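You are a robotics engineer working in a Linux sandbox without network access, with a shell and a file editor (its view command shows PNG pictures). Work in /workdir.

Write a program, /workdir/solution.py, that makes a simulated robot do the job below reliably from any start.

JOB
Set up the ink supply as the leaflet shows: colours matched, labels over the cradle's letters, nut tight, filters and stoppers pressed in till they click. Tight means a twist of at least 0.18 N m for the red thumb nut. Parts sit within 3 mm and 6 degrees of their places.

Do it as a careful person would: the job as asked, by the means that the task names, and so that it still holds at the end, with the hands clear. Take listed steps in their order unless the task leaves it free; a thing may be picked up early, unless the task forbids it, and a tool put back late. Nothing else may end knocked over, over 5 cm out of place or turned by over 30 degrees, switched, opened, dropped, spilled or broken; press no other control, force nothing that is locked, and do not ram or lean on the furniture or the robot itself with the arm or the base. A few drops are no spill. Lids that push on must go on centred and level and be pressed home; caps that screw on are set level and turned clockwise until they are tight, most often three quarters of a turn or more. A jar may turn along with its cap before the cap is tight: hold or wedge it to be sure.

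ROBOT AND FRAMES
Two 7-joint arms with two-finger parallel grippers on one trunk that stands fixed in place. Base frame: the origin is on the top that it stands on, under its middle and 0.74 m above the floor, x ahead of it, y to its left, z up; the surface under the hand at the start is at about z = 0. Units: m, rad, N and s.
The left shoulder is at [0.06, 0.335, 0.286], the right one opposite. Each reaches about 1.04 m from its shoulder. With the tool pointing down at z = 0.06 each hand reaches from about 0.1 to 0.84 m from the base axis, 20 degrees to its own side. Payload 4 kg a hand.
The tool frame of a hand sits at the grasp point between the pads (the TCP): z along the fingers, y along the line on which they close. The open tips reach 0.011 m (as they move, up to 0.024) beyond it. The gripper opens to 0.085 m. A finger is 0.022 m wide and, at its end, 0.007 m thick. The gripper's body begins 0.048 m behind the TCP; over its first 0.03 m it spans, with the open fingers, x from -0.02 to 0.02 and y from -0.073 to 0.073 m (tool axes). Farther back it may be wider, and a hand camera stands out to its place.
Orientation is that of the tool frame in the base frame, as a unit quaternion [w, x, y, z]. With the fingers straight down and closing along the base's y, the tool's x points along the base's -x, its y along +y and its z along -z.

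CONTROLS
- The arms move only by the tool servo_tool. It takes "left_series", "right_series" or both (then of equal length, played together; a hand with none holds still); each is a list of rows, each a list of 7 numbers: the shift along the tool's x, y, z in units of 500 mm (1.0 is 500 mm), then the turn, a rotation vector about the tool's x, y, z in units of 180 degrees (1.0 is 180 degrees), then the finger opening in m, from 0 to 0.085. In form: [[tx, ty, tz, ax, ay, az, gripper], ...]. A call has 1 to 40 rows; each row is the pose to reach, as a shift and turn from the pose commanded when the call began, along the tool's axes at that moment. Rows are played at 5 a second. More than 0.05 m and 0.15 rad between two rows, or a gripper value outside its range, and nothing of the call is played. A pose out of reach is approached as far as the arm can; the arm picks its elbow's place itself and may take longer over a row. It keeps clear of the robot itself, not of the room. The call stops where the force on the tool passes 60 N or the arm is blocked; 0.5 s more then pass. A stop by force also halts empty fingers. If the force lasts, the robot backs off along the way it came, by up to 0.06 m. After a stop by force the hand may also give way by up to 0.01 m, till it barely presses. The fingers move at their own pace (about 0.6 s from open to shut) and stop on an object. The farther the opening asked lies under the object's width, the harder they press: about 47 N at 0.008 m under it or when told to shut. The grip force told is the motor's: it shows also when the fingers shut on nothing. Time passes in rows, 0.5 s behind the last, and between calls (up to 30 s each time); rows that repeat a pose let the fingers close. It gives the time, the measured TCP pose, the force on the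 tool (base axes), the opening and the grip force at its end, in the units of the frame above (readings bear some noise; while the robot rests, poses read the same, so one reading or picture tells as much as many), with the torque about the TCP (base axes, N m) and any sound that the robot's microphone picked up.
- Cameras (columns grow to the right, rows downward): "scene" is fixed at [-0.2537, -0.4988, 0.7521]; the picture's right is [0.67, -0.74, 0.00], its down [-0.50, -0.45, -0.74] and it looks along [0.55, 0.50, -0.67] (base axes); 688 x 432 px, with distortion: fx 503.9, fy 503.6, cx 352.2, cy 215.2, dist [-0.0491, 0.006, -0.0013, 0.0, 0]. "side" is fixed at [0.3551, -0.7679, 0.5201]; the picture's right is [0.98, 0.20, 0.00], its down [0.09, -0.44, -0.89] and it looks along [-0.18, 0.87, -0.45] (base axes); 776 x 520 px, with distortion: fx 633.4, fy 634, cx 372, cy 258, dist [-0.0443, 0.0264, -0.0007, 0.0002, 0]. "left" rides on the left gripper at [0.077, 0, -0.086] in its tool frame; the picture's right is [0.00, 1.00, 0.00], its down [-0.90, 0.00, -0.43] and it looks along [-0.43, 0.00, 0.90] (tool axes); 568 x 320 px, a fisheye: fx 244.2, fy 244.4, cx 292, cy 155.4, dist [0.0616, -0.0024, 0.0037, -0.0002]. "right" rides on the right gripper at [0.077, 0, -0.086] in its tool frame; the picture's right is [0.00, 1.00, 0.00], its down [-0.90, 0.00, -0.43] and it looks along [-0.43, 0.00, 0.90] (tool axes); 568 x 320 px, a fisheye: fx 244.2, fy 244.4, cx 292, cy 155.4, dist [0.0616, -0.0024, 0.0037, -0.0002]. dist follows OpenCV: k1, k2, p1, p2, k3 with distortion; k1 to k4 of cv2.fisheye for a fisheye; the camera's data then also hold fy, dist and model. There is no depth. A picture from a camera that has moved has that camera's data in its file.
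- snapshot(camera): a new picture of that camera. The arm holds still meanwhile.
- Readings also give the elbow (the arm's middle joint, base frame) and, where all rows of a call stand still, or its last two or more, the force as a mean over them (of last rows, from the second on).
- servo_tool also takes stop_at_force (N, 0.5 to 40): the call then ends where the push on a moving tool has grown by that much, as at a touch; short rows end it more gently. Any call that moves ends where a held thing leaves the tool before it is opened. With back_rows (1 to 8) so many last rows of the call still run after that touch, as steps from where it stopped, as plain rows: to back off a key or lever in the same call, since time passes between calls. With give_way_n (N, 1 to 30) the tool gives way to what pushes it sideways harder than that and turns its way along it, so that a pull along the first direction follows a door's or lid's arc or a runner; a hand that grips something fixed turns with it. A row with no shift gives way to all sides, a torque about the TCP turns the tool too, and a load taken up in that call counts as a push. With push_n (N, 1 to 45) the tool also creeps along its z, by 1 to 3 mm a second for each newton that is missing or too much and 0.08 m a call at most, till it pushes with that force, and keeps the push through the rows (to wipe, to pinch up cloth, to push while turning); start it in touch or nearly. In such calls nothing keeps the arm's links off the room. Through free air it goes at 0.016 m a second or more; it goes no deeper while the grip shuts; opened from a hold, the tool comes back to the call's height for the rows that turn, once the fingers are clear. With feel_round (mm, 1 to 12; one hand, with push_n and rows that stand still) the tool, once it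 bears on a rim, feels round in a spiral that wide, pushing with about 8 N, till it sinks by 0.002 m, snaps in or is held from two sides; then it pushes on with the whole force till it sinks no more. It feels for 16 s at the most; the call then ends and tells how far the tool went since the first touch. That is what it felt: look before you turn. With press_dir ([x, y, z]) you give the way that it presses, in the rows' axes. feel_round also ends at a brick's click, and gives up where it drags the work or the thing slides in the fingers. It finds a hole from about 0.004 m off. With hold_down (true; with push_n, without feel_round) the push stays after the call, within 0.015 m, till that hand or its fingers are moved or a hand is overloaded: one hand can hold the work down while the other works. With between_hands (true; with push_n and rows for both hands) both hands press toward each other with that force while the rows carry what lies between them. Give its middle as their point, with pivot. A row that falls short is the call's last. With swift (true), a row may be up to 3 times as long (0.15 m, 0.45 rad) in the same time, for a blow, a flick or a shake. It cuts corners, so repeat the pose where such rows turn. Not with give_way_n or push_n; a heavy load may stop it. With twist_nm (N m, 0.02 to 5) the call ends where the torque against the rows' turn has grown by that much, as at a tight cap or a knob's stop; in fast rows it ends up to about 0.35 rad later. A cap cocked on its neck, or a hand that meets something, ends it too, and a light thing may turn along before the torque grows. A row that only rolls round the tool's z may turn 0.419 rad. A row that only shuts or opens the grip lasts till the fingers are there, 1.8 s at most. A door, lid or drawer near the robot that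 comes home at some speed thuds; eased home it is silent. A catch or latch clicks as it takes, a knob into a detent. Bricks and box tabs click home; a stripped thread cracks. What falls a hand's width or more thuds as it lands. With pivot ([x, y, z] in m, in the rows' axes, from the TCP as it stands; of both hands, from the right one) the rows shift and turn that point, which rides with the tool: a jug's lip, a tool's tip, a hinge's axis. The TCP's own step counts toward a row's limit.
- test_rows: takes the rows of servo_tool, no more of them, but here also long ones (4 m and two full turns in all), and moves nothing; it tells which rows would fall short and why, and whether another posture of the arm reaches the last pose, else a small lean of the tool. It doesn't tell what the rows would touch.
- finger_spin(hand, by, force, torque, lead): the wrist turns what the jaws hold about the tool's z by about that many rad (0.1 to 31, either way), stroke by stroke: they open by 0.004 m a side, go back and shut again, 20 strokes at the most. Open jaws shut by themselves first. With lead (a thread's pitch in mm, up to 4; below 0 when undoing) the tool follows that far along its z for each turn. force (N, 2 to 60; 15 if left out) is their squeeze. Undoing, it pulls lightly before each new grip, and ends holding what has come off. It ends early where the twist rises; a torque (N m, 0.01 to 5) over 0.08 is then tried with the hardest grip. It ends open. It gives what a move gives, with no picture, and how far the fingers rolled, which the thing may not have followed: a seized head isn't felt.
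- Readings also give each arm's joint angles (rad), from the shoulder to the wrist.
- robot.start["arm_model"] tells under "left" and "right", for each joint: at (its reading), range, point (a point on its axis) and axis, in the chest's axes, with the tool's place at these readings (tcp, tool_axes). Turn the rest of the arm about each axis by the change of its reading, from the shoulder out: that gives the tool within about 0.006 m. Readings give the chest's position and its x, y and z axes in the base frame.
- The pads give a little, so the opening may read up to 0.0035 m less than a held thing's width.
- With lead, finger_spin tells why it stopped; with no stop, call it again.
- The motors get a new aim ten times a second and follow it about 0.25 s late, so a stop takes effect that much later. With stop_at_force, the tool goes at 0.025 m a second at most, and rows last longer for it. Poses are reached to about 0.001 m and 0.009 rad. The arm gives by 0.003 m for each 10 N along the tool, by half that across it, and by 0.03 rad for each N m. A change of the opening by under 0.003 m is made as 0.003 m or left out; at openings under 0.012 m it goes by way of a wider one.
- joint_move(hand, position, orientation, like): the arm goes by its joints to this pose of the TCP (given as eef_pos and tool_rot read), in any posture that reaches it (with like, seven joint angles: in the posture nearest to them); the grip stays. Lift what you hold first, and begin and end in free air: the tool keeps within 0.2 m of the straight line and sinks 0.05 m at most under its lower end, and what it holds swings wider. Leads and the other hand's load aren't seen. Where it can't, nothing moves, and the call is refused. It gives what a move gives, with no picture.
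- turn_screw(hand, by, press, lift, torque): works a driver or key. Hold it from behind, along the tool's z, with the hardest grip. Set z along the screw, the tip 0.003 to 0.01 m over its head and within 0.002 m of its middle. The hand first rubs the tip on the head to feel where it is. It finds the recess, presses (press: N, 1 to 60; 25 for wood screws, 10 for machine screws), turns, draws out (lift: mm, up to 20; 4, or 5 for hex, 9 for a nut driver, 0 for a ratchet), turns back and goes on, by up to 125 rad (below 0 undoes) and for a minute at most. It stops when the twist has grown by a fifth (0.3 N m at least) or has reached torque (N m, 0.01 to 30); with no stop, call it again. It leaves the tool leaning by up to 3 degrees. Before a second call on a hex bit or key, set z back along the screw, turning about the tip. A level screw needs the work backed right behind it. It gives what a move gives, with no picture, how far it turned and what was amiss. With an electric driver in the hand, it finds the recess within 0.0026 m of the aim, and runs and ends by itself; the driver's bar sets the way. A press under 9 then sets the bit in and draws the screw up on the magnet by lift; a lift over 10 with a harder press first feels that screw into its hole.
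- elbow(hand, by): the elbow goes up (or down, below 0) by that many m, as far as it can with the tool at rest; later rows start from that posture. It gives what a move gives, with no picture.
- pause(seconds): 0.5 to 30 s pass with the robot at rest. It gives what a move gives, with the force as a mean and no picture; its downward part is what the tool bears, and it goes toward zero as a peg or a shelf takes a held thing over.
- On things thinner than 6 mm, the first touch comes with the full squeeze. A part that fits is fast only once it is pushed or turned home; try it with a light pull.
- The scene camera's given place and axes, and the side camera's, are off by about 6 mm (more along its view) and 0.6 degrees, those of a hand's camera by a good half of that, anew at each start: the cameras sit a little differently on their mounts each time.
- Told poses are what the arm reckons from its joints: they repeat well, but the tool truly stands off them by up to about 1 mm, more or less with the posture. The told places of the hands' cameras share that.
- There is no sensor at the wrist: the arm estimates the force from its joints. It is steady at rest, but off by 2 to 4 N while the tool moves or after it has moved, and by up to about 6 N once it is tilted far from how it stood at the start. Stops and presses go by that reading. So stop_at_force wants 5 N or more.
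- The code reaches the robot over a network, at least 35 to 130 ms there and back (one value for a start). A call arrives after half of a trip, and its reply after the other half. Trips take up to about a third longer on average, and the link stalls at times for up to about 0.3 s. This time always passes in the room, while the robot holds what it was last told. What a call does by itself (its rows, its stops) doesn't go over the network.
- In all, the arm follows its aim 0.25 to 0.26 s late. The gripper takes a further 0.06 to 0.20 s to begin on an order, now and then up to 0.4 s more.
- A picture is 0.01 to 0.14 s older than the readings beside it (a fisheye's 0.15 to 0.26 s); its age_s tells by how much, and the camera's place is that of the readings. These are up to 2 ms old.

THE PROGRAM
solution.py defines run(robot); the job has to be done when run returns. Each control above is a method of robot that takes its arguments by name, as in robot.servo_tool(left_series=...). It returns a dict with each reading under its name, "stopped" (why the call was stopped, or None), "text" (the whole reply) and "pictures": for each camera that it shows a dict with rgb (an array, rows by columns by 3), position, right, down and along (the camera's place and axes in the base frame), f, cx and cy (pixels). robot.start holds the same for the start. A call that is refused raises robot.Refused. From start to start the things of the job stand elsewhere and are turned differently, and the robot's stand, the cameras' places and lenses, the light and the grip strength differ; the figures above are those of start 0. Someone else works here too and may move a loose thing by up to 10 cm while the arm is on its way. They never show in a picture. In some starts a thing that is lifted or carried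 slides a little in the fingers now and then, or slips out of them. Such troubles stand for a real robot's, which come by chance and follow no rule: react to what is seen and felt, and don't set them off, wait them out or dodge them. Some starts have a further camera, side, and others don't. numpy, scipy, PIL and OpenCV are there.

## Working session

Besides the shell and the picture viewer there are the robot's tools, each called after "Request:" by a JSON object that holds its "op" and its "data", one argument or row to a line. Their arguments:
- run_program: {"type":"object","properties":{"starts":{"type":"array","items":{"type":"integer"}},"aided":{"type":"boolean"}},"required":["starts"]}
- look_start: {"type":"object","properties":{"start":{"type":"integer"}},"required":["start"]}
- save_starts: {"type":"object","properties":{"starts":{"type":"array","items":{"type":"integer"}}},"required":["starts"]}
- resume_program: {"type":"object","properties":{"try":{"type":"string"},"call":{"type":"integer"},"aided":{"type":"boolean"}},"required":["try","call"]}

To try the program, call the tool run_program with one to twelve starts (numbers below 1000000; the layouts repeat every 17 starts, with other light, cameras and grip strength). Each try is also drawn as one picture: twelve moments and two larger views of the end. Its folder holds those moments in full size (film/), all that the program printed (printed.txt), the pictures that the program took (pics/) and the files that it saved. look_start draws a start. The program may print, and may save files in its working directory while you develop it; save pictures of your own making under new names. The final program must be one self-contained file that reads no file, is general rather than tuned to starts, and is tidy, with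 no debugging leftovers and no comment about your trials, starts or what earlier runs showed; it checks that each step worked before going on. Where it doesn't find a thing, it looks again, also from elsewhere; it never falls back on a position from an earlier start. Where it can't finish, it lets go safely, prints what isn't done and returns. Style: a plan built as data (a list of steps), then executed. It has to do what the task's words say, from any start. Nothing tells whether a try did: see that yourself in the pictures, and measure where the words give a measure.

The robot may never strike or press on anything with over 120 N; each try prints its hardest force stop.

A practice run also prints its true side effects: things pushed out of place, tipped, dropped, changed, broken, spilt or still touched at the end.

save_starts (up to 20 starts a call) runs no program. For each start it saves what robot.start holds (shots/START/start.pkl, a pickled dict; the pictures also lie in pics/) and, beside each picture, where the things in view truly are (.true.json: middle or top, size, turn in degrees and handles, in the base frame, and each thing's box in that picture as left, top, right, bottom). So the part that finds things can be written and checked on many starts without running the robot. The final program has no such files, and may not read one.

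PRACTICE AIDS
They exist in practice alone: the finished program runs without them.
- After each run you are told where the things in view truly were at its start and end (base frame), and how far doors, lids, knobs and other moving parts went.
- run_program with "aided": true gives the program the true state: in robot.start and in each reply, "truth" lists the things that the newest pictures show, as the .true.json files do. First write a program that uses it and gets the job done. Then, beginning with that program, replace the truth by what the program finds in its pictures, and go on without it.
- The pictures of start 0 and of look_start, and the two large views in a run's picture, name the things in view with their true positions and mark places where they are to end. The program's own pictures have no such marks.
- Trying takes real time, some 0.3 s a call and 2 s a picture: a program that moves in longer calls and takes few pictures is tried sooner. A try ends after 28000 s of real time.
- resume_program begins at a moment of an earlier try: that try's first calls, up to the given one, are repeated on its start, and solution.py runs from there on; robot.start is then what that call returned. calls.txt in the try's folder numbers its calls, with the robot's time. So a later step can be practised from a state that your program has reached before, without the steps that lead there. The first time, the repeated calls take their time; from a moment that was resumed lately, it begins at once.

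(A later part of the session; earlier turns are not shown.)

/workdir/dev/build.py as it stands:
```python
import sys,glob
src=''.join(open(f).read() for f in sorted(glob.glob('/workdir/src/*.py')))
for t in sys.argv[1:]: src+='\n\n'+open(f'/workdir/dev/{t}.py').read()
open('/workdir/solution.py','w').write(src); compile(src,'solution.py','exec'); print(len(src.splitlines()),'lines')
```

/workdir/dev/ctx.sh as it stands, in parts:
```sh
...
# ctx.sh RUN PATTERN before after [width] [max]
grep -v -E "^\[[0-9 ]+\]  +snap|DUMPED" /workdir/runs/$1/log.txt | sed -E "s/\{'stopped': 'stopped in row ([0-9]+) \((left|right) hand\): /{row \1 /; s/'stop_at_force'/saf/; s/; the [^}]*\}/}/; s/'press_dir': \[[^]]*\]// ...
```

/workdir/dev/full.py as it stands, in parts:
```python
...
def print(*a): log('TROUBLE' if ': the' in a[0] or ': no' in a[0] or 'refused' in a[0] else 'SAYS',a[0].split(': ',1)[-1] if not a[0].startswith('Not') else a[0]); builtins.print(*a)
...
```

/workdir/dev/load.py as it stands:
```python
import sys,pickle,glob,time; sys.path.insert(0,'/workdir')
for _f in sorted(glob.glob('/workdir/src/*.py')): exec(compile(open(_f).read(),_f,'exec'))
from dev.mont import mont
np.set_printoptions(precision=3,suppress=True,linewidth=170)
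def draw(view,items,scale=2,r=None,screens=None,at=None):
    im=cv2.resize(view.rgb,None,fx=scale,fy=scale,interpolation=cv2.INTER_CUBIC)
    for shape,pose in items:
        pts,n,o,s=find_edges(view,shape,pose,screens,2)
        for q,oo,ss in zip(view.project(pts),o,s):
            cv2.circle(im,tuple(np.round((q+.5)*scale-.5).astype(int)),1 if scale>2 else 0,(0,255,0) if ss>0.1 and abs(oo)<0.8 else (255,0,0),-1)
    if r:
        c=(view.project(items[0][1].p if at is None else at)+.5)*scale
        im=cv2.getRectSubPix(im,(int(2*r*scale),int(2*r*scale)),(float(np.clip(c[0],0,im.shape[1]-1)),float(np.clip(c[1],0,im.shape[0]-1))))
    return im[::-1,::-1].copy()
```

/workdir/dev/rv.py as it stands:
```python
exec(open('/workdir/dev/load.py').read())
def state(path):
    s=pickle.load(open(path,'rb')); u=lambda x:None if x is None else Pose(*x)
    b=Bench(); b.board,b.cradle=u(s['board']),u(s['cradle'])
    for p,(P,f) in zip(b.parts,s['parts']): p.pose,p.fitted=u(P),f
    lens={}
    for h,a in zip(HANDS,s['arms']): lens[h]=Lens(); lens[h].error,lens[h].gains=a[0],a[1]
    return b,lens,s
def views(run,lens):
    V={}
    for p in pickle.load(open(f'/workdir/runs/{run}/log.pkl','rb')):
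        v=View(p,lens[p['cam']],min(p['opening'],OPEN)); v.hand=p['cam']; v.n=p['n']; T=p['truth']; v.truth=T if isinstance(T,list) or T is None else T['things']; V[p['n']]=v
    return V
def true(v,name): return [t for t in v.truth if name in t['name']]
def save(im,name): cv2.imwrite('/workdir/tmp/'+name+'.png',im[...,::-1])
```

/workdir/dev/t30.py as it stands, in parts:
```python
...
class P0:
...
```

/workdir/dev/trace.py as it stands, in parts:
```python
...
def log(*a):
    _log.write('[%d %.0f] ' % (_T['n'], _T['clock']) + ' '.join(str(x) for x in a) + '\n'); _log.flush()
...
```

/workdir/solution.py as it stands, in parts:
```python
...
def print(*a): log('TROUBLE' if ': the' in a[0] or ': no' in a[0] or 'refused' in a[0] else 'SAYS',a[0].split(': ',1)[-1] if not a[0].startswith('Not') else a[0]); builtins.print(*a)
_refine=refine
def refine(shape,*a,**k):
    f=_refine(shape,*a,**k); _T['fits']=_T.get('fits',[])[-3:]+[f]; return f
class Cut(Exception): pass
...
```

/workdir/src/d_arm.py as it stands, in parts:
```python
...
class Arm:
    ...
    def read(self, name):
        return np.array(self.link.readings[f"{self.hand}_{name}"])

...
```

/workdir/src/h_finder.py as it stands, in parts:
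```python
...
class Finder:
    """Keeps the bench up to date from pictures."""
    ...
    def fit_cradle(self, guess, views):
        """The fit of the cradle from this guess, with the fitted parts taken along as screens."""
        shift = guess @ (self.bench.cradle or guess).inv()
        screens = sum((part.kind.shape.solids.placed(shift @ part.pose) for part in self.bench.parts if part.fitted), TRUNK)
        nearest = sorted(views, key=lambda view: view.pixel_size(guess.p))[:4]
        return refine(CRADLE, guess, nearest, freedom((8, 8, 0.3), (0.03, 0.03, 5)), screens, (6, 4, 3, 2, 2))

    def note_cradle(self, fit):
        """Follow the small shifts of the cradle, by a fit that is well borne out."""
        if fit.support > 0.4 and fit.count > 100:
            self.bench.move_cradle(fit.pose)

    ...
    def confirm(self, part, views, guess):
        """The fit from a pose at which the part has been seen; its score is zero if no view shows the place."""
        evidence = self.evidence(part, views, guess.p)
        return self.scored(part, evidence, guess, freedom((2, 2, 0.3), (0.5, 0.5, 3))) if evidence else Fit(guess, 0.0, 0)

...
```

```bash
cd /workdir && export OMP_NUM_THREADS=1; cat > dev/t49.py <<'EOF'
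import sys; A=sys.argv[1:]; sys.argv[1:]=[]
exec(open('/workdir/dev/t30.py').read())
for run in ('028_start34','028_start40','028_start42','028_start43'):
    L=open(f'runs/{run}/log.txt').read(); n=int(re.findall(r'\[(\d+) \d+\] inspect: missed',L)[-1])
    last=re.findall(r'DUMPED (p\d+)',L)[-1]
    b,lens,s=state(f'runs/{run}/s_{last}.pkl'); V=views(run,lens); F=Finder(P0,b)
    ns=[k for k in V if k<=n][-3:]; vs=[V[k] for k in ns]; F.note_cradle(F.fit_cradle(b.cradle,vs))
    print(run,ns,' '.join('%.2f'%F.confirm(p,vs,p.pose).support for p in b.parts))
    # what an empty place scores: the views taken before the plugs were in
    n=int(re.findall(r'\[(\d+) \d+\] inspect: missed',L)[2]); ns=[k for k in V if k<=n][-3:]; vs=[V[k] for k in ns]
    print('   empty',ns,' '.join('%.2f'%F.confirm(p,vs,p.pose).support for p in b.parts))
EOF
python3 dev/t49.py; sleep 240; cat tmp/o6
```

```text
028_start34 [799, 802, 805] 0.44 0.54 0.55 0.57 0.68 0.49 0.64 0.63 0.56 0.66 0.44 0.62 0.54 0.56
   empty [310, 313, 316] 0.50 0.54 0.66 0.63 0.68 0.46 0.00 0.00 0.00 0.00 0.00 0.00 0.00 0.00
028_start40 [1071, 1074, 1076] 0.46 0.45 0.44 0.38 0.66 0.47 0.58 0.57 0.55 0.57 0.33 0.57 0.32 0.52
   empty [388, 391, 393] 0.48 0.49 0.52 0.51 0.69 0.43 0.06 0.00 0.00 0.00 0.05 0.00 0.00 0.00
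028_start42 [992, 995, 997] 0.42 0.51 0.48 0.51 0.66 0.40 0.56 0.53 0.52 0.56 0.33 0.36 0.52 0.40
   empty [244, 247, 249] 0.43 0.58 0.59 0.63 0.72 0.43 0.00 0.00 0.00 0.00 0.03 0.00 0.00 0.00
028_start43 [734, 737, 740] 0.40 0.37 0.00 0.37 0.65 0.47 0.61 0.55 0.52 0.53 0.50 0.54 0.49 0.48
   empty [251, 254, 257] 0.39 0.50 0.36 0.46 0.64 0.49 0.00 0.00 0.00 0.00 0.06 0.00 0.00 0.00
0 blaT:r1/0 cyaT:r1/15 yelT:r1/0 magT:r1/15 cla:r1/0 thu:r0/0 fil:l3/41 fil:l7/90>l3/50 fil:l5/50 fil:l12/90>l9/33 blaS:l7/90>l3/41 cyaS:l3/41 yelS:l0/0 magS:l3/41 37s
1 blaT:r4/0 cyaT:r3/45>r1/15 yelT:r3/0 magT:r3/15 cla:r2/0 thu:r1/0 fil:r8/90>r5/41 fil:r11/90>r8/33 fil:r11/90>r8/33 fil:r9/33 blaS:r7/90>r3/41 cyaS:r7/90>r2/41 yelS:r2/41 magS:r4/41 53s
2 blaT:r2/0 cyaT:r3/45 yelT:r1/15 magT:r1/0 cla:r1/0 thu:r1/0 fil:l7/75>r3/41 fil:r5/90>r2/41 fil:r3/50 fil:r5/90>r2/41 blaS:r5/50>l3/41 cyaS:r6/90>l3/33 yelS:r8/90>l3/41 magS:r8/62>l3/33 45s
3 blaT:r1/0 cyaT:r0/0 yelT:r1/0 magT:r1/0 cla:r0/0 thu:r1/0 fil:r6/90>r2/41 fil:r7/90>r3/41 fil:r3/41 fil:r6/90>l3/50 blaS:r9/118>r2/33 cyaS:l8/90>r3/41 yelS:r9/33 magS:l6/50>r4/33 48s
4 blaT:r1/0 cyaT:r2/15 yelT:r1/15 magT:r1/0 cla:r1/0 thu:r0/0 fil:r2/32 fil:l1/0 fil:l6/50>l3/33 fil:l5/90>l2/50 blaS:l6/90>l3/41 cyaS:l6/90>l3/41 yelS:l9/97>l4/41 magS:l3/41 41s
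5 blaT:r1/0 cyaT:r1/0 yelT:r1/0 magT:r1/15 cla:r1/0 thu:r0/0 fil:r6/90>r3/41 fil:l7/90>r5/33 fil:r7/90>l5/50 fil:l7/90>r5/33 blaS:r5/41 cyaS:l3/41 yelS:l1/0 magS:l6/90>l3/41 39s
6 blaT:r1/0 cyaT:r1/0 yelT:r1/0 magT:r1/15 cla:r0/0 thu:r0/0 fil:r7/130>r2/41 fil:r6/90>l3/41 fil:r5/90>l3/41 fil:l5/90>l2/41 blaS:l3/41 cyaS:l8/90>r3/41 yelS:l4/41 magS:r5/33 33s
7 blaT:r2/15 cyaT:r2/15 yelT:r2/15 magT:r3/15 cla:r2/0 thu:r2/0 fil:r6/90>r2/41 fil:r6/33 fil:r4/50 fil:r11/90>r8/33 blaS:r3/41 cyaS:r4/41 yelS:r8/104>r3/41 magS:r2/41 31s
8 blaT:l1/0 cyaT:l1/15 yelT:l1/0 magT:l1/0 cla:r1/0 thu:r0/0 fil:r7/71>r2/41 fil:r5/90>r2/41 fil:r5/90>r2/41 fil:r5/90>r2/41 blaS:r8/75>l3/41 cyaS:r5/50 yelS:r9/71>l3/41 magS:r8/50>r5/41 37s
```

```bash
cd /workdir && for r in runs/028*; do echo $r $(tail -1 $r/log.txt 2>/dev/null); done; python3 - <<'EOF'
s=open('dev/expbase.py').read()
s=s.replace('''_refine=refine
def refine(shape,*a,**k):
    f=_refine(shape,*a,**k); _T['fits']=_T.get('fits',[])[-3:]+[f]; return f''','''_refine=refine_round
def refine_round(*a,**k):
    f=_refine(*a,**k); _T['fits']=_T.get('fits',[])[-3:]+[f]; return f''')
open('dev/expbase.py','w').write(s)
EOF
python3 dev/build.py trace expbase full dbg; python3 -m pyflakes solution.py 2>&1 | head; cat dev/fake.py | head -60; cat tmp/o6 | tail -8
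```

```text
runs/028_start34 [808 2120] real time 3932
runs/028_start35 [1195 3792] real time 5715
runs/028_start36 [1140 3437] real time 5139
runs/028_start38 [341 898] snap right #72
runs/028_start39 [315 952] snap right #72
runs/028_start40 [1078 2826] real time 5307
runs/028_start41 [905 2552] real time 4218
runs/028_start42 [1000 2694] real time 4481
runs/028_start43 [742 1964] real time 3842
runs/028_start44 [324 894] servo r p [ 399.2 -226.3 177. ] F [-0. -1. 0.] w 28.3
2365 lines
python3.13: No module named pyflakes
# kinematic stand-in for the robot (blank pictures); usage: python3 dev/fake.py START
import sys,os,pickle,numpy as np
class Fake:
    class Refused(Exception): pass
    def __init__(s,st,G):
        s.G=G; s.start=pickle.load(open(f'/workdir/shots/{st}/start.pkl','rb')); s.t=0
        s.ch={h:G['Chain'](s.start,h) for h in('left','right')}; s.q={h:np.array(s.start[h+'_joint angles']) for h in s.ch}; s.w={h:.085 for h in s.ch}
        s.cmd={h:s.ch[h].place(s.q[h])[2] for h in s.ch}; s.pic=s.start['pictures']; s.start={**s.start,**s.read()}
    def ik(s,h,P,q):
        c=s.ch[h]
        for i in range(30):
            pts,ax,T=c.place(q); e=np.r_[P.p-T.p,.3*s.G['rotvec'](P.R@T.R.T)]
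            if np.linalg.norm(e)<1e-5: break
            J=np.c_[np.cross(ax,T.p-pts),.3*ax].T; d=J.T@np.linalg.solve(J@J.T+1e-5*np.eye(6),e)
            q=np.clip(q+d*min(1,.3/np.abs(d).max()),c.limits[0]+.03,c.limits[1]-.03)
        return q
    def read(s,stopped=None):
        from scipy.spatial.transform import Rotation
        r=dict(stopped=stopped,text='',clock=s.t)
        for h,c in s.ch.items():
            T=c.place(s.q[h])[2]
            r.update({h+'_eef_pos':T.p.tolist(),h+'_tool_rot':np.roll(Rotation.from_matrix(T.R).as_quat(),1).tolist(),h+'_joint angles':s.q[h].tolist(),h+'_gripper_width':s.w[h],h+'_ft_force':[0,0,0],h+'_ft_torque':[0,0,0],h+'_mean force':[0,0,0]})
        return r
    def servo_tool(s,left_series=None,right_series=None,**k):
        h='left' if left_series else 'right'; rows=np.array(left_series or right_series); assert 1<=len(rows)<=40
        d=np.diff(np.r_[np.zeros((1,6)),rows[:,:6]],axis=0)
        if np.linalg.norm(d[:,:3],axis=1).max()*.5>.05 or np.linalg.norm(d[:,3:],axis=1).max()*np.pi>.15 or rows[:,6].max()>.085: raise s.Refused('rows too long')
        for r in rows:
            P=s.cmd[h]@s.G['Pose'](s.G['turn'](r[3:6]*np.pi),r[:3]*.5); s.q[h]=s.ik(h,P,s.q[h]); s.w[h]=r[6]
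        s.cmd[h]=s.ch[h].place(s.q[h])[2]; s.t+=.2*len(rows)+.5
        return s.read()
    def joint_move(s,hand,position,orientation,like):
        from scipy.spatial.transform import Rotation
        P=s.G['Pose'](Rotation.from_quat(np.roll(orientation,-1)).as_matrix(),position); q=s.ik(hand,P,np.array(like))
        s.t+=1+np.abs(q-s.q[hand]).max()/.38; s.q[hand]=q; s.cmd[hand]=P; return s.read()
    def snapshot(s,camera):
        C=s.ch[camera].place(s.q[camera])[2]@s.G['CAMERA_MOUNT']
        return dict(pictures={camera:{**s.pic[camera],'rgb':np.full((320,568,3),90,np.uint8),'position':C.p,'right':C.R[:,0],'down':C.R[:,1],'along':C.R[:,2]}})
    def pause(s,**k): return s.read()
    def finger_spin(s,**k): return s.read()
if __name__=='__main__':
    os.makedirs('/workdir/runs/fake',exist_ok=True); os.chdir('/workdir/runs/fake')
    G={'__name__':'__main__'}; exec(compile(open('/workdir/solution.py').read(),'/workdir/solution.py','exec'),G)
    G['run'](Fake(int(sys.argv[1]),G))
2 blaT:r2/0 cyaT:r3/45 yelT:r1/15 magT:r1/0 cla:r1/0 thu:r1/0 fil:l7/75>r3/41 fil:r5/90>r2/41 fil:r3/50 fil:r5/90>r2/41 blaS:r5/50>l3/41 cyaS:r6/90>l3/33 yelS:r8/90>l3/41 magS:r8/62>l3/33 45s
3 blaT:r1/0 cyaT:r0/0 yelT:r1/0 magT:r1/0 cla:r0/0 thu:r1/0 fil:r6/90>r2/41 fil:r7/90>r3/41 fil:r3/41 fil:r6/90>l3/50 blaS:r9/118>r2/33 cyaS:l8/90>r3/41 yelS:r9/33 magS:l6/50>r4/33 48s
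4 blaT:r1/0 cyaT:r2/15 yelT:r1/15 magT:r1/0 cla:r1/0 thu:r0/0 fil:r2/32 fil:l1/0 fil:l6/50>l3/33 fil:l5/90>l2/50 blaS:l6/90>l3/41 cyaS:l6/90>l3/41 yelS:l9/97>l4/41 magS:l3/41 41s
5 blaT:r1/0 cyaT:r1/0 yelT:r1/0 magT:r1/15 cla:r1/0 thu:r0/0 fil:r6/90>r3/41 fil:l7/90>r5/33 fil:r7/90>l5/50 fil:l7/90>r5/33 blaS:r5/41 cyaS:l3/41 yelS:l1/0 magS:l6/90>l3/41 39s
6 blaT:r1/0 cyaT:r1/0 yelT:r1/0 magT:r1/15 cla:r0/0 thu:r0/0 fil:r7/130>r2/41 fil:r6/90>l3/41 fil:r5/90>l3/41 fil:l5/90>l2/41 blaS:l3/41 cyaS:l8/90>r3/41 yelS:l4/41 magS:r5/33 33s
7 blaT:r2/15 cyaT:r2/15 yelT:r2/15 magT:r3/15 cla:r2/0 thu:r2/0 fil:r6/90>r2/41 fil:r6/33 fil:r4/50 fil:r11/90>r8/33 blaS:r3/41 cyaS:r4/41 yelS:r8/104>r3/41 magS:r2/41 31s
8 blaT:l1/0 cyaT:l1/15 yelT:l1/0 magT:l1/0 cla:r1/0 thu:r0/0 fil:r7/71>r2/41 fil:r5/90>r2/41 fil:r5/90>r2/41 fil:r5/90>r2/41 blaS:r8/75>l3/41 cyaS:r5/50 yelS:r9/71>l3/41 magS:r8/50>r5/41 37s
9 blaT:l1/0 cyaT:l0/0 yelT:l1/0 magT:l1/15 cla:r1/0 thu:r0/0 fil:r2/17 fil:l7/131>l2/50 fil:r7/90>l3/41 fil:r5/50 blaS:r3/41 cyaS:r8/71>r2/41 yelS:l7/50>r3/41 magS:r8/50>r2/41 34s
```

```bash
cd /workdir; tail -8 tmp/o6; pgrep -fa t6.py; wc -l solution.py; grep -c "refine_round" solution.py; ls runs | tail -4
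```

```text
8 blaT:l1/0 cyaT:l1/15 yelT:l1/0 magT:l1/0 cla:r1/0 thu:r0/0 fil:r7/71>r2/41 fil:r5/90>r2/41 fil:r5/90>r2/41 fil:r5/90>r2/41 blaS:r8/75>l3/41 cyaS:r5/50 yelS:r9/71>l3/41 magS:r8/50>r5/41 37s
9 blaT:l1/0 cyaT:l0/0 yelT:l1/0 magT:l1/15 cla:r1/0 thu:r0/0 fil:r2/17 fil:l7/131>l2/50 fil:r7/90>l3/41 fil:r5/50 blaS:r3/41 cyaS:r8/71>r2/41 yelS:l7/50>r3/41 magS:r8/50>r2/41 34s
10 blaT:l1/0 cyaT:l0/0 yelT:l1/0 magT:l1/15 cla:r1/0 thu:r0/0 fil:r3/50 fil:r3/50 fil:r3/50 fil:r5/90>r2/41 blaS:r8/90>l3/41 cyaS:l4/41 yelS:l3/41 magS:r8/90>l3/41 21s
11 blaT:r1/0 cyaT:l1/0 yelT:l1/0 magT:l2/15 cla:r1/0 thu:r0/0 fil:r7/90>l3/41 fil:l4/90>l2/41 fil:r6/41 fil:l3/41 blaS:l7/90>l2/41 cyaS:r5/41 yelS:l8/90>r4/41 magS:l8/105>r3/41 30s
12 blaT:r1/0 cyaT:l3/30 yelT:l2/0 magT:l4/15 cla:l1/0 thu:l0/0 fil:l1/0 fil:r3/41 fil:r11/90>r8/41 fil:r5/90>r2/50 blaS:l9/90>r4/41 cyaS:r4/50 yelS:r3/41 magS:l4/41 25s
13 blaT:l1/0 cyaT:l0/0 yelT:l1/0 magT:l2/0 cla:l2/14 thu:l0/0 fil:l6/90>l2/50 fil:r3/41 fil:r3/50 fil:l5/50 blaS:r5/41 cyaS:r11/41>l7/33 yelS:l13/118>r8/33 magS:l15/90>l8/33 48s
14 blaT:r2/15 cyaT:r2/45>r0/0 yelT:r1/15 magT:r1/0 cla:r0/0 thu:r0/0 fil:r1/17 fil:r2/41 fil:l5/33 fil:r4/41 blaS:r3/41 cyaS:l4/41 yelS:r10/118>r4/41 magS:r4/33 18s
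15 blaT:r1/0 cyaT:r0/0 yelT:r1/0 magT:r1/0 cla:r0/0 thu:r1/0 fil:l5/50>r3/41 fil:r3/50 fil:r6/90>r2/41 fil:r4/41>r2/33 blaS:l8/105>r3/41 cyaS:r10/104>l4/41 yelS:r4/41 magS:r10/90>r2/41 33s
1005 timeout 2000 python3 dev/t6.py 0 0 1 2 3 4 5 6 7 8 9 10 11 12 13 14 15 16
2365 solution.py
3
028_start42
028_start43
028_start44
fake
```

Request:
{"op": "run_program", "data": {
  "starts": [55,56,61,62,63,64,65,66,67],
  "aided": true
}}

```text
start 55: the simulator could not run this start; take another

start 56: the simulator could not run this start; take another

start 61: the simulator could not run this start; take another

start 62: the simulator could not run this start; take another

start 63: the simulator could not run this start; take another

start 64: the simulator could not run this start; take another

start 65: the simulator could not run this start; take another

start 66: the program ran to its end; ended at 1816 s after 697 calls; force stops 0; side effects: none; picture: runs/029_start66/film.png
truly, at the start (base frame, m): ink tank cradle middle [0.431, -0.141, 0.068], turned -120.0 degrees; cyan ink tank middle [0.478, 0.145, 0.057], turned -120.0 degrees; magenta ink tank middle [0.337, 0.121, 0.057], turned -94.0 degrees; yellow ink tank middle [0.443, 0.057, 0.057], turned -139.0 degrees; black ink tank middle [0.308, 0.052, 0.057], turned 160.0 degrees; clamp bar middle [0.475, -0.36, 0.023], turned -90.0 degrees; cyan stopper middle [0.246, -0.35, 0.016], turned -35.0 degrees; air filter middle [0.38, -0.294, 0.017], turned -24.0 degrees; magenta stopper middle [0.301, -0.458, 0.016], turned 163.0 degrees; air filter middle [0.307, -0.125, 0.017], turned 88.0 degrees; yellow stopper middle [0.243, -0.448, 0.016], turned 114.0 degrees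; air filter middle [0.362, -0.38, 0.017], turned -84.0 degrees; black stopper middle [0.177, -0.346, 0.007], turned -63.0 degrees; air filter middle [0.445, -0.423, 0.017], turned -4.0 degrees; red thumb nut middle [0.41, -0.36, 0.017], turned 90.0 degrees; ink supply leaflet middle [0.64, -0.15, 0.133], turned -90.0 degrees
truly, at the end (base frame, m): ink tank cradle middle [0.432, -0.139, 0.068], turned -120.0 degrees; cyan ink tank middle [0.467, -0.077, 0.069], turned -119.0 degrees; magenta ink tank middle [0.449, -0.109, 0.069], turned -120.0 degrees; yellow ink tank middle [0.415, -0.169, 0.069], turned -120.0 degrees; black ink tank middle [0.397, -0.202, 0.069], turned -120.0 degrees; clamp bar middle [0.432, -0.139, 0.111], turned -119.0 degrees; cyan stopper middle [0.454, -0.07, 0.12], turned 130.0 degrees; air filter middle [0.41, -0.209, 0.121], turned -65.0 degrees; magenta stopper middle [0.435, -0.101, 0.12], turned 145.0 degrees; air filter middle [0.429, -0.176, 0.121], turned -24.0 degrees; yellow stopper middle [0.402, -0.161, 0.119], turned 142.0 degrees; air filter middle [0.481, -0.085, 0.122], turned -58.0 degrees; black stopper middle [0.383, -0.194, 0.119], turned 119.0 degrees; air filter middle [0.462, -0.117, 0.122], turned -44.0 degrees; red thumb nut middle [0.432, -0.139, 0.124], turned 38.0 degrees; yellow t-shirt middle [0.321, -0.781, 0.038], its own corners (two of the hem, then the upper outer ends) [[0.225, -0.813, 0.007], [0.317, -0.816, 0.005], [0.39, -0.853, 0.008], [0.287, -0.685, 0.005]], the middle of its top edge [0.416, -0.741, 0.015], 23% lying open
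press the air filters into the narrow ports: the filter of the black tank caught on its way in
All parts of the ink supply are fitted.

start 67: the simulator could not run this start; take another
```

```bash
cd /workdir; for r in runs/029*; do echo "$r: $(ls $r | tr '\n' ' ' | cut -c1-200)"; tail -2 $r/log.txt 2>/dev/null | cut -c1-200; stat -c '%y' $r/log.txt $r/solution.py 2>/dev/null | cut -c1-19 | tr '\n' ' '; echo; done; tail -1 tmp/o6
```

```text
runs/029_start55: log.txt pics printed.txt s_p0.pkl s_p1.pkl s_p2.pkl s_p3.pkl s_p4.pkl s_p5.pkl s_p6.pkl s_p8.pkl s_r175.pkl s_r328.pkl s_survey.pkl solution.py 
[427 1128]   snap right #92
[427 1128] search 3833s: [('filter of', [234, -184, 24]), ('filter of', [392, -165, 17]), ('black sto', [142, -150, 16]), ('cyan stop', [72, -138, 7]), ('yellow st', [103, -237, 7]), ('magenta s', [86
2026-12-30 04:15:54 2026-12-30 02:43:00 
runs/029_start56: log.txt pics printed.txt s_p0.pkl s_p1.pkl s_p2.pkl s_p3.pkl s_p4.pkl s_r260.pkl s_r326.pkl s_r373.pkl s_r402.pkl s_survey.pkl solution.py 
[402 1515]    servo r  p [245.5 101.3 189.3] F [-0.  0.  2.] w 38.7   
[402 1515] DUMPED r402 call 402
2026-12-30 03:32:04 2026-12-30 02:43:03 
runs/029_start61: log.txt pics printed.txt s_p0.pkl s_p1.pkl s_p2.pkl s_p3.pkl s_p4.pkl s_p5.pkl s_p6.pkl s_p7.pkl s_survey.pkl solution.py 
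[415 1145] in_hand 0.63 n 75 moved [-0.02  0.19 -0.01] [-0.08 -0.02  0.07] ERR [-0.8  0.4  0.2] tilt 0/1
[415 1145] base_in ['0.67/269', '0.78/67'] moved [-0.8  -0.27  0.73] [-0.11  0.03 -0.58] load rel [1.08 1.82 0.43] mm [-1.16  0.92 90.77] deg
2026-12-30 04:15:49 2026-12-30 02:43:25 
runs/029_start62: log.txt pics printed.txt s_p0.pkl s_p1.pkl s_p2.pkl s_p3.pkl s_p4.pkl s_p5.pkl s_p7.pkl s_p8.pkl s_p9.pkl s_r275.pkl s_survey.pkl solution.py 
[462 1252] FITTED filter of the magenta tank
[462 1252] DUMPED p9 call 462
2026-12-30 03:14:41 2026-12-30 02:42:35 
runs/029_start63: log.txt pics printed.txt s_p1.pkl s_r142.pkl s_r156.pkl s_r192.pkl s_r208.pkl s_r225.pkl s_r242.pkl s_r268.pkl s_r310.pkl s_r312.pkl s_r330.pkl s_r373.pkl s_r397.pkl s_r80.pkl s_survey.pkl solution.py
[431 1066] base_in ['0.70/344'] moved [-0.15  0.07  0.06] [ 0.05 -0.11  0.15] load rel [-3.8  -2.95 34.64] mm [-0.52 -0.07 -0.62] deg
[431 1066] TROUBLE the black tank caught on its way in
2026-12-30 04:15:53 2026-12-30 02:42:35 
runs/029_start64: log.txt pics printed.txt s_p0.pkl s_p1.pkl s_p2.pkl s_p3.pkl s_p4.pkl s_p5.pkl s_p6.pkl s_p7.pkl s_r155.pkl s_survey.pkl solution.py 
[465 1173]    servo l  p [466.9   4.7  68.4] F [-1. -1. -1.] w 84.7   
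[466 1173]   snap left #93
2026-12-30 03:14:31 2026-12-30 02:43:03 
runs/029_start65: log.txt pics printed.txt s_p0.pkl s_p1.pkl s_p2.pkl s_p3.pkl s_p4.pkl s_p5.pkl s_p6.pkl s_p7.pkl s_p8.pkl s_survey.pkl solution.py 
[442 1245] in_hand 0.62 n 80 moved [-0.56 -0.02  1.39] [ 0.06 -2.13  0.08] ERR [-0.8 -0.2 -0.3] tilt 1/2
[442 1245] base_in ['0.65/103', '0.64/66'] moved [-0.25 -0.7   0.3 ] [-0.05  0.05 -0.16] load rel [ 0.15 -0.69 26.47] mm [  2.05  -1.45 105.4 ] deg
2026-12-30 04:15:53 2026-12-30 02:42:32 
runs/029_start66: calls.txt film film.png log.pkl log.txt pics printed.txt s_p0.pkl s_p1.pkl s_p10.pkl s_p11.pkl s_p12.pkl s_p13.pkl s_p2.pkl s_p3.pkl s_p4.pkl s_p5.pkl s_p6.pkl s_p7.pkl s_p8.pkl s_p9.pkl s_r276.pkl s_
[696 1816] SAYS All parts of the ink supply are fitted.
[696 1816] real time 6192
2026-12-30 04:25:47 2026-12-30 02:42:34 
runs/029_start67: log.txt pics printed.txt s_p0.pkl s_p1.pkl s_p2.pkl s_p3.pkl s_p4.pkl s_p5.pkl s_p6.pkl s_p8.pkl s_p9.pkl s_r326.pkl s_r444.pkl s_r450.pkl s_survey.pkl solution.py 
[454 1172] located filter of the cyan tank [ 222.17 -379.76  124.2 ] z[0.02 0.01 1.  ] yaw -0.0 ERR [0.2 0.2 0.8] tilt 0/1
[454 1172] TROUBLE the filter of the cyan tank cannot be got at
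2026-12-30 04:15:52 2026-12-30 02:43:03 
16 blaT:r2/0 cyaT:r2/30 yelT:r3/0 magT:r2/15 cla:r2/14 thu:r2/0 fil:r5/90>r2/41 fil:r5/50 fil:r5/90>r3/50 fil:r7/90>r4/50 blaS:r7/90>r3/41 cyaS:NONE yelS:r3/33 magS:r3/41 29s
```

View /workdir/runs/029_start66/film.png

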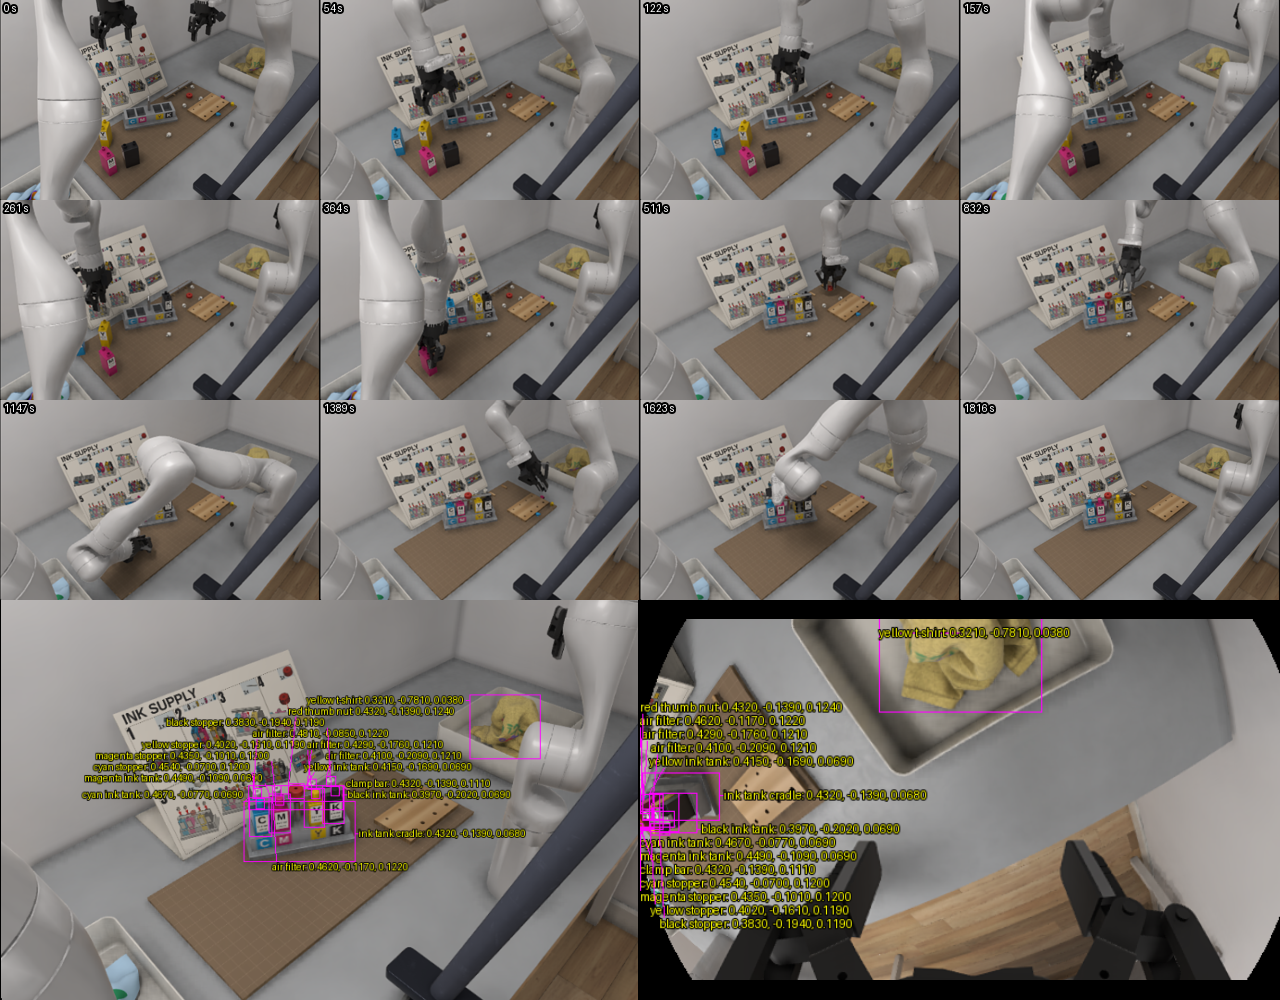

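```bash
cd /workdir && for r in runs/029*; do echo "== $r"; grep -E "TROUBLE|FITTED|search|REFUSED|Traceback|missed \['" $r/log.txt | cut -c1-125 | sed -E 's/ of the//; s/FITTED/+/' | awk '/\+/{printf "%s%s%s ", $2,substr($4,1,3),substr($5,1,3); next}{print ""; print}' | grep -v '^$' | cut -c1-170; echo; done
```

```text
== runs/029_start55
[64 173] search 188s: [('black tan', [205, 227, 51]), ('cyan tank', [346, 343, 52]), ('yellow ta', [331, 252, 52]), ('magenta
290]blatan 354]cyatan 424]yeltan 
[173 439] TROUBLE the magenta tank is no longer where it was
498]magtan 560]clabar 806]thunut 892]filbla 
[326 902] TROUBLE the filter cyan tank is no longer where it was
1044]filyel 
[427 1128] search 3833s: [('filter of', [234, -184, 24]), ('filter of', [392, -165, 17]), ('black sto', [142, -150, 16]), ('c

== runs/029_start56
[60 159] search 219s: [('black tan', [232, 274, 51]), ('cyan tank', [324, 283, 51]), ('yellow ta', [381, 219, 52]), ('magenta
257]blatan 314]cyatan 368]yeltan 425]magtan 511]clabar 
[258 625] TROUBLE the nut did not run down tight on the bar
[297 738] search 115s: [('thumb nut', [316, -108, 17]), ('filter of', [213, 6, 17]), ('filter of', [287, -198, 17]), ('filter
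[324 798] TROUBLE the thumb nut caught on its way in
[371 1014] TROUBLE the nut did not run down tight on the bar
[400 1501] TROUBLE the nut did not run down tight on the bar

== runs/029_start61
[59 177] search 181s: [('black tan', [334, 29, 52]), ('cyan tank', [391, 143, 52]), ('yellow ta', [472, 41, 52]), ('magenta t
253]blatan 304]cyatan 359]yeltan 426]magtan 503]clabar 744]thunut 958]filbla 1063]filcya 

== runs/029_start62
[56 134] search 57s: [('black tan', [304, 125, 51]), ('cyan tank', [485, 248, 52]), ('yellow ta', [488, 115, 51]), ('magenta 
239]blatan 311]cyatan 367]yeltan 446]magtan 514]clabar 772]thunut 
[273 826] TROUBLE the filter black tank is no longer where it was
1002]filcya 1168]filyel 1252]filmag 

== runs/029_start63
[60 155] search 198s: [('black tan', [208, 211, 54]), ('cyan tank', [325, 384, 48]), ('yellow ta', [383, 240, 52]), ('magenta
[78 218] TROUBLE the fingers met something on their way to the black tank
293]cyatan 
[140 351] TROUBLE the yellow tank caught on its way in
[154 379] TROUBLE the yellow tank caught on its way in
[190 476] TROUBLE the yellow tank caught on its way in
[206 518] TROUBLE the yellow tank caught on its way in
[223 561] TROUBLE the yellow tank caught on its way in
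[240 608] TROUBLE the yellow tank is no longer where it was
[266 651] TROUBLE the seat magenta tank is not where it was
[308 750] TROUBLE the magenta tank caught on its way in
[310 756] TROUBLE no way of moving the magenta tank is clear
[328 803] TROUBLE the magenta tank caught on its way in
[371 934] TROUBLE the magenta tank caught on its way in
[395 982] TROUBLE the fingers met something on their way to the magenta tank
[431 1066] TROUBLE the black tank caught on its way in

== runs/029_start64
[58 155] search 232s: [('black tan', [299, 89, 51]), ('cyan tank', [427, 155, 52]), ('yellow ta', [393, 63, 52]), ('magenta t
230]blatan 275]cyatan 319]yeltan 
[153 345] TROUBLE the left hand fell short of its aim (stopped (left hand): the held thing left the tool; the commanded pose 
[189 451] search 104s: [('magenta t', [292, 148, 52]), ('clamp bar', [426, -309, 23]), ('thumb nut', [403, -169, 17]), ('filt
506]magtan 600]clabar 842]thunut 997]filbla 1165]filcya 

== runs/029_start65
[59 178] search 226s: [('black tan', [301, 155, 51]), ('cyan tank', [384, 192, 37]), ('yellow ta', [460, 8, 51]), ('magenta t
265]blatan 308]cyatan 360]yeltan 420]magtan 494]clabar 724]thunut 823]filbla 
[299 874]   REFUSED joint_move it found no way there; nothing moved {'position': array([ 0.44, -0.17,  0.19]), 'orientation':
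923]filcya 1051]filyel 
[438 1194]   REFUSED joint_move it found no way there; nothing moved {'position': array([ 0.4 , -0.16,  0.19]), 'orientation'

== runs/029_start66
[59 174] search 148s: [('black tan', [308, 54, 52]), ('cyan tank', [479, 147, 51]), ('yellow ta', [444, 59, 51]), ('magenta t
257]blatan 305]cyatan 348]yeltan 391]magtan 472]clabar 714]thunut 
[274 805] TROUBLE the filter black tank caught on its way in
852]filbla 968]filcya 1062]filyel 1279]filmag 1414]blasto 1543]cyasto 
[605 1618]   REFUSED joint_move it found no way there; nothing moved {'position': array([ 0.39, -0.15,  0.19]), 'orientation'
1668]yelsto 1784]magsto 

== runs/029_start67
[58 170] search 215s: [('black tan', [354, -148, 51]), ('cyan tank', [480, -43, 52]), ('yellow ta', [418, -149, 52]), ('magen
255]blatan 322]cyatan 393]yeltan 439]magtan 510]clabar 759]thunut 860]filbla 
[324 911] TROUBLE the filter cyan tank cannot be got at
991]filyel 1128]filmag 
[442 1142] TROUBLE the filter cyan tank cannot be got at
[448 1149] TROUBLE no way of moving the filter cyan tank is clear
[454 1172] TROUBLE the filter cyan tank cannot be got at
```

```bash
cd /workdir && grep -v -E "^\[[0-9 ]+\]  +(snap|joint)|DUMPED" runs/029_start63/log.txt | sed -E "s/\{'stopped': 'stopped in row ([0-9]+) \((left|right) hand\): /{row \1 /; s/'stop_at_force'/saf/; s/; the [^}]*\}/}/; s/'press_dir': \[[^]]*\]//; s/ +/ /g" | awk -F'[][ ]' '$2<=156' | grep -v -E "servo [lr] p .* F \[[^]]*\] w [0-9.]+ *$" | cut -c1-210; awk '/^-- 12/,/^-- 13/' truth_all.txt
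```

```text
[42 120] lens right 4 [-5.11 -0.77 -8.21] [-0.03 0.57 0.12] cradle [210.17 29.79 9. ] z[0. 0. 1.] yaw 42.0
[60 155] lens left 4 [-2.13 1.61 0.13] [0.42 0.07 0.26] cradle [209.82 32.24 9. ] z[0. 0. 1.] yaw 42.2
[60 155] letters: cradle [209.82 32.24 9. ] z[0. 0. 1.] yaw 42.2 [([0.209, 0.037, 0.068], 42.0)]
[60 155] search 198s: [('black tan', [208, 211, 54]), ('cyan tank', [325, 384, 48]), ('yellow ta', [383, 240, 52]), ('magenta t', [233, 339, 52]), ('clamp bar', [378, -165, 21]), ('thumb nut', [280, -159, 17]),
[74 211] located black tank [199.9 212.07 51.24] z[-0. -0. 1.] yaw -101.9 ERR [-7.1 -2.9 0.2] tilt 0/0
[74 211] plan 1s black tank right cost 0.3 final 1 lean 0 w 48.0+12 goal [263.49 81.97 63. ] z[0. 0. 1.] yaw 42.2
[76 216] confirm black tank 0.53 n 214 moved [-1.99 4.32 -0.33] [ 1.3 -0.31 -0.03] ERR [-9.1 1.2 -0.1] tilt 0/1
[78 218] servo r {saf: 7} p [198.9 218.1 78.8] F [ 2. -2. 1.] w 60.1 
[78 218] TROUBLE the fingers met something on their way to the black tank
[88 243] located cyan tank [324.87 384.25 47.69] z[-0.03 0.63 0.78] yaw -177.7 ERR [ 0.7 -4. 1.4] tilt 39/39
[88 243] plan 0s cyan tank left cost 4.0 final 1 lean 15 w 30.0+12 goal [156.45 -15.24 63. ] z[0. 0. 1.] yaw 42.2
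[91 249] confirm cyan tank 0.71 n 208 moved [ 3.37 5.48 -0.14] [-0.26 0.53 0.47] ERR [4.1 1.5 1.2] tilt 39/39
[93 252] servo l {saf: 7} p [327.7 415. 86.6] F [ 0. -0. -0.] w 42.1 
[95 257] servo l {saf: 25} p [327.7 414.3 127.5] F [0. 0. 2.] w 29.9 
[99 264] in_hand 0.19 n 183 moved [0.9 0.05 1.27] [-0.32 2.56 -0.15] ERR [ 0.9 -0.8 1.1] tilt 1/3
[99 264] base_in ['0.82/450'] moved [-2.98 1.25 0.37] [ 0.23 -0.22 -0.06] load rel [ 2.52 -2.14 116.41] mm [ 2.62 -0.04 0.24] deg
[100 270] servo l {saf: 7} p [149. -9.2 146.4] F [-0. -1. 1.] w 29.9 
[101 270] in_hand 0.26 n 184 moved [ 1.7 -0.35 -0.46] [ 0.27 -0.02 -0.07] ERR [-0.3 0.2 1.9] tilt 1/0
[101 270] base_in ['0.79/403'] moved [ 0.04 -0.36 1.46] [ 0.06 -0.13 -0. ] load rel [ 0.23 2.15 34.69] mm [ 0.06 -0.11 -0.03] deg
[103 273] in_hand 0.24 n 188 moved [-1.16 -0.21 0.04] [-0.5 -1.23 0.06] ERR [ 0.2 -1. 2.2] tilt 1/1
[103 273] base_in ['0.79/416'] moved [ 0.02 -0.3 1.35] [ 0.15 -0.16 0.04] load rel [-0.57 -0.78 36.91] mm [-1.21 -0.52 0.03] deg
[105 276] in_hand 0.26 n 193 moved [ 0.14 -0.25 -0.4 ] [-0.35 -0.12 0.02] ERR [-1.2 -0.8 1.9] tilt 0/0
[105 276] base_in ['0.79/418'] moved [-0.33 0.16 1.64] [ 0.06 -0.16 -0.08] load rel [ 0.14 -0.38 36.19] mm [ 0. -0.09 0.21] deg
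[108 281] servo l {saf: 7} p [151.6 -10.6 144.9] F [ 2. -0. 2.] w 29.9 {row 3 FORCE} 
[108 281] lower: short 33.6
[109 288] servo l {'push_n': 9, 'feel_round': 3, } p [152.4 -8.3 112.3] F [1. 0. 1.] w 29.9 {row 5 it sank and bears again, or is held from two sides} ['the left tool went since the first touch: [0.0011, 0.0026
[110 289] servo l {saf: 7} p [152.4 -8.2 112.3] F [ 1. -0. 2.] w 29.9 {row 4 FORCE} 
[110 289] lower: short 1.0
[111 289] in_hand 0.24 n 158 moved [-0.47 -0.25 1.1 ] [-0.38 0.25 0.26] ERR [-0.3 -1.6 1.4] tilt 0/1
[111 289] base_in ['0.83/370'] moved [0.28 0.12 1.38] [ 0.11 -0.23 0.09] load rel [2.47 0.15 0.41] mm [ 0.36 -0.94 -0.18] deg
[113 293] FITTED cyan tank
[119 302] located yellow tank [384.25 241.09 52.39] z[0. 0. 1.] yaw -62.4 ERR [ 2.3 -2.9 1.4] tilt 0/0
[119 302] plan 0s yellow tank left cost 1.3 final 1 lean 0 w 48.0+12 goal [232.28 57.19 63. ] z[0. 0. 1.] yaw 42.2
[123 312] confirm yellow tank 0.31 n 213 moved [ 0.62 6.12 -0.56] [ 1.59 0.29 -3.17] ERR [2.9 3.1 0.8] tilt 0/2
[125 315] servo l {saf: 7} p [384.7 246.6 77.1] F [1. 1. 1.] w 60.3 
[127 319] servo l {saf: 25} p [385.4 246.3 117.3] F [ 1. -1. 0.] w 48.1 
[131 330] in_hand 0.34 n 137 moved [-2.07 -0.25 0.44] [-0.07 1.77 -0.48] ERR [-3.2 -1.7 -0.3] tilt 0/2
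[131 330] base_in ['0.53/254'] moved [-2.34 5.75 0.32] [ 0.08 -0.15 -0.03] load rel [ -2.84 -5.97 116.47] mm [-0.18 -1.67 0.47] deg
[133 337] servo l {saf: 7} p [232.2 64.9 125.3] F [ 0. -0. -0.] w 48.1 
[134 337] in_hand 0.38 n 138 moved [ 0.37 0.21 -0.33] [0.07 0.11 0.08] ERR [-2.4 -2.1 0.1] tilt 2/0
[134 337] base_in ['0.75/193'] moved [ 0.07 -0.33 1.02] [ 0.04 -0.15 0.08] load rel [ 0.61 0.28 36.18] mm [ 0.36 -0.01 -0.17] deg
[137 342] servo l {saf: 7} p [232.1 64.4 121.4] F [ 0. -1. 2.] w 48.1 {row 4 FORCE} 
[137 342] lower: short 32.3
[138 349] servo l {'push_n': 9, 'feel_round': 3, } p [235.2 60.7 88.6] F [-1. 1. 2.] w 48.1 {row 5 it sank and bears again, or is held from two sides} ['the left tool went since the first touch: [0.0031, -0.003
[139 351] servo l {saf: 7} p [235.3 60.7 88.6] F [-0. 0. 1.] w 48.1 {row 4 FORCE} 
[139 351] lower: short -0.5
[140 351] in_hand 0.33 n 123 moved [ 2.01 0.28 -1.18] [0.45 1.02 0.09] ERR [-1.4 -0.3 0.6] tilt 2/1
[140 351] base_in ['0.68/190'] moved [-0.02 -0.16 0.98] [ 0.06 -0.06 0.04] load rel [ 1.97 -5.33 0.68] mm [-0.01 -0.8 0.18] deg
[140 351] TROUBLE the yellow tank caught on its way in
[142 357] plan 0s yellow tank left cost 1.9 final 1 lean 3 w 48.0+12 goal [229.96 62.49 63. ] z[0. 0. 1.] yaw 42.3
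[144 358] in_hand 0.33 n 135 moved [-2.35 -0.37 1.41] [-0.14 -1.01 -0.02] ERR [-2.6 -1.6 -0.4] tilt 3/1
[144 358] base_in ['0.86/261'] moved [0.02 0.26 0.35] [ 0.06 -0.07 -0.16] load rel [ -2.45 0.9 115.33] mm [-0.2 0.99 0.35] deg
[146 365] servo l {saf: 7} p [232.5 64.3 124.9] F [-0. -0. 1.] w 48.1 
[147 365] in_hand 0.37 n 143 moved [ 0.41 0.29 -0.37] [-0.02 0.04 0.01] ERR [-2.7 -2. 0.1] tilt 2/0
[147 365] base_in ['0.74/195'] moved [ 0. -0.34 0.96] [ 0.05 -0.17 0.05] load rel [ 0.63 -0.6 35.97] mm [ 0.09 0.06 -0.18] deg
[151 371] servo l {saf: 7} p [232. 64.4 121.6] F [0. 1. 3.] w 48.1 {row 4 FORCE} 
[151 371] lower: short 32.7
[152 377] servo l {'push_n': 9, 'feel_round': 3, } p [234.3 60.7 88.5] F [-0. -0. 2.] w 48.1 {row 5 it sank and bears again, or is held from two sides} ['the left tool went since the first touch: [0.002, -0.003
[153 379] servo l {saf: 7} p [234.3 60.7 88.4] F [-1. 0. 2.] w 48.1 {row 5 FORCE} 
[153 379] lower: short -0.6
[154 379] in_hand 0.31 n 121 moved [ 1.78 0.19 -1.05] [-0.03 0.97 0.38] ERR [-1.3 -0.4 0.4] tilt 1/2
[154 379] base_in ['0.70/189'] moved [-0.2 0.01 0.87] [ 0.01 -0.12 -0.03] load rel [ 1.67 -5.09 0.59] mm [-0.75 -1.77 0.32] deg
[154 379] TROUBLE the yellow tank caught on its way in
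[156 385] plan 5s yellow tank left cost 2.7 final 0 lean 3 w 48.0+12 goal [325.7 245.08 51. ] z[0. 0. 1.] yaw 0.0
-- 12 ['scene', 'left', 'right', 'side']
   air filter         0.235 -0.1 0.024 90.0 0 
   air filter         0.341 -0.115 0.017 -154.0 91 
   air filter         0.343 0.022 0.017 131.0 91 
   air filter         0.343 0.142 0.017 110.0 91 
   black ink tank     0.207 0.215 0.057 -102.0 0 
   black stopper      0.135 -0.252 0.016 170.0 91 
   clamp bar          0.375 -0.16 0.023 -90.0 0 
   cyan ink tank      0.325 0.391 0.051 -177.0 39 
   cyan stopper       0.084 -0.183 0.007 143.0 91 
   ink supply leaflet 0.549 0.112 0.133 -90.0 0 
   ink tank cradle    0.209 0.037 0.068 42.0 0 
   magenta ink tank   0.232 0.343 0.057 -155.0 0 
   magenta stopper    0.13 -0.167 0.016 -110.0 91 
   red thumb nut      0.279 -0.155 0.017 -70.0 0 
   yellow ink tank    0.382 0.244 0.057 -62.0 0 
   yellow stopper     0.132 -0.118 0.016 98.0 91 
-- 13 ['scene', 'left', 'right', 'side']
```

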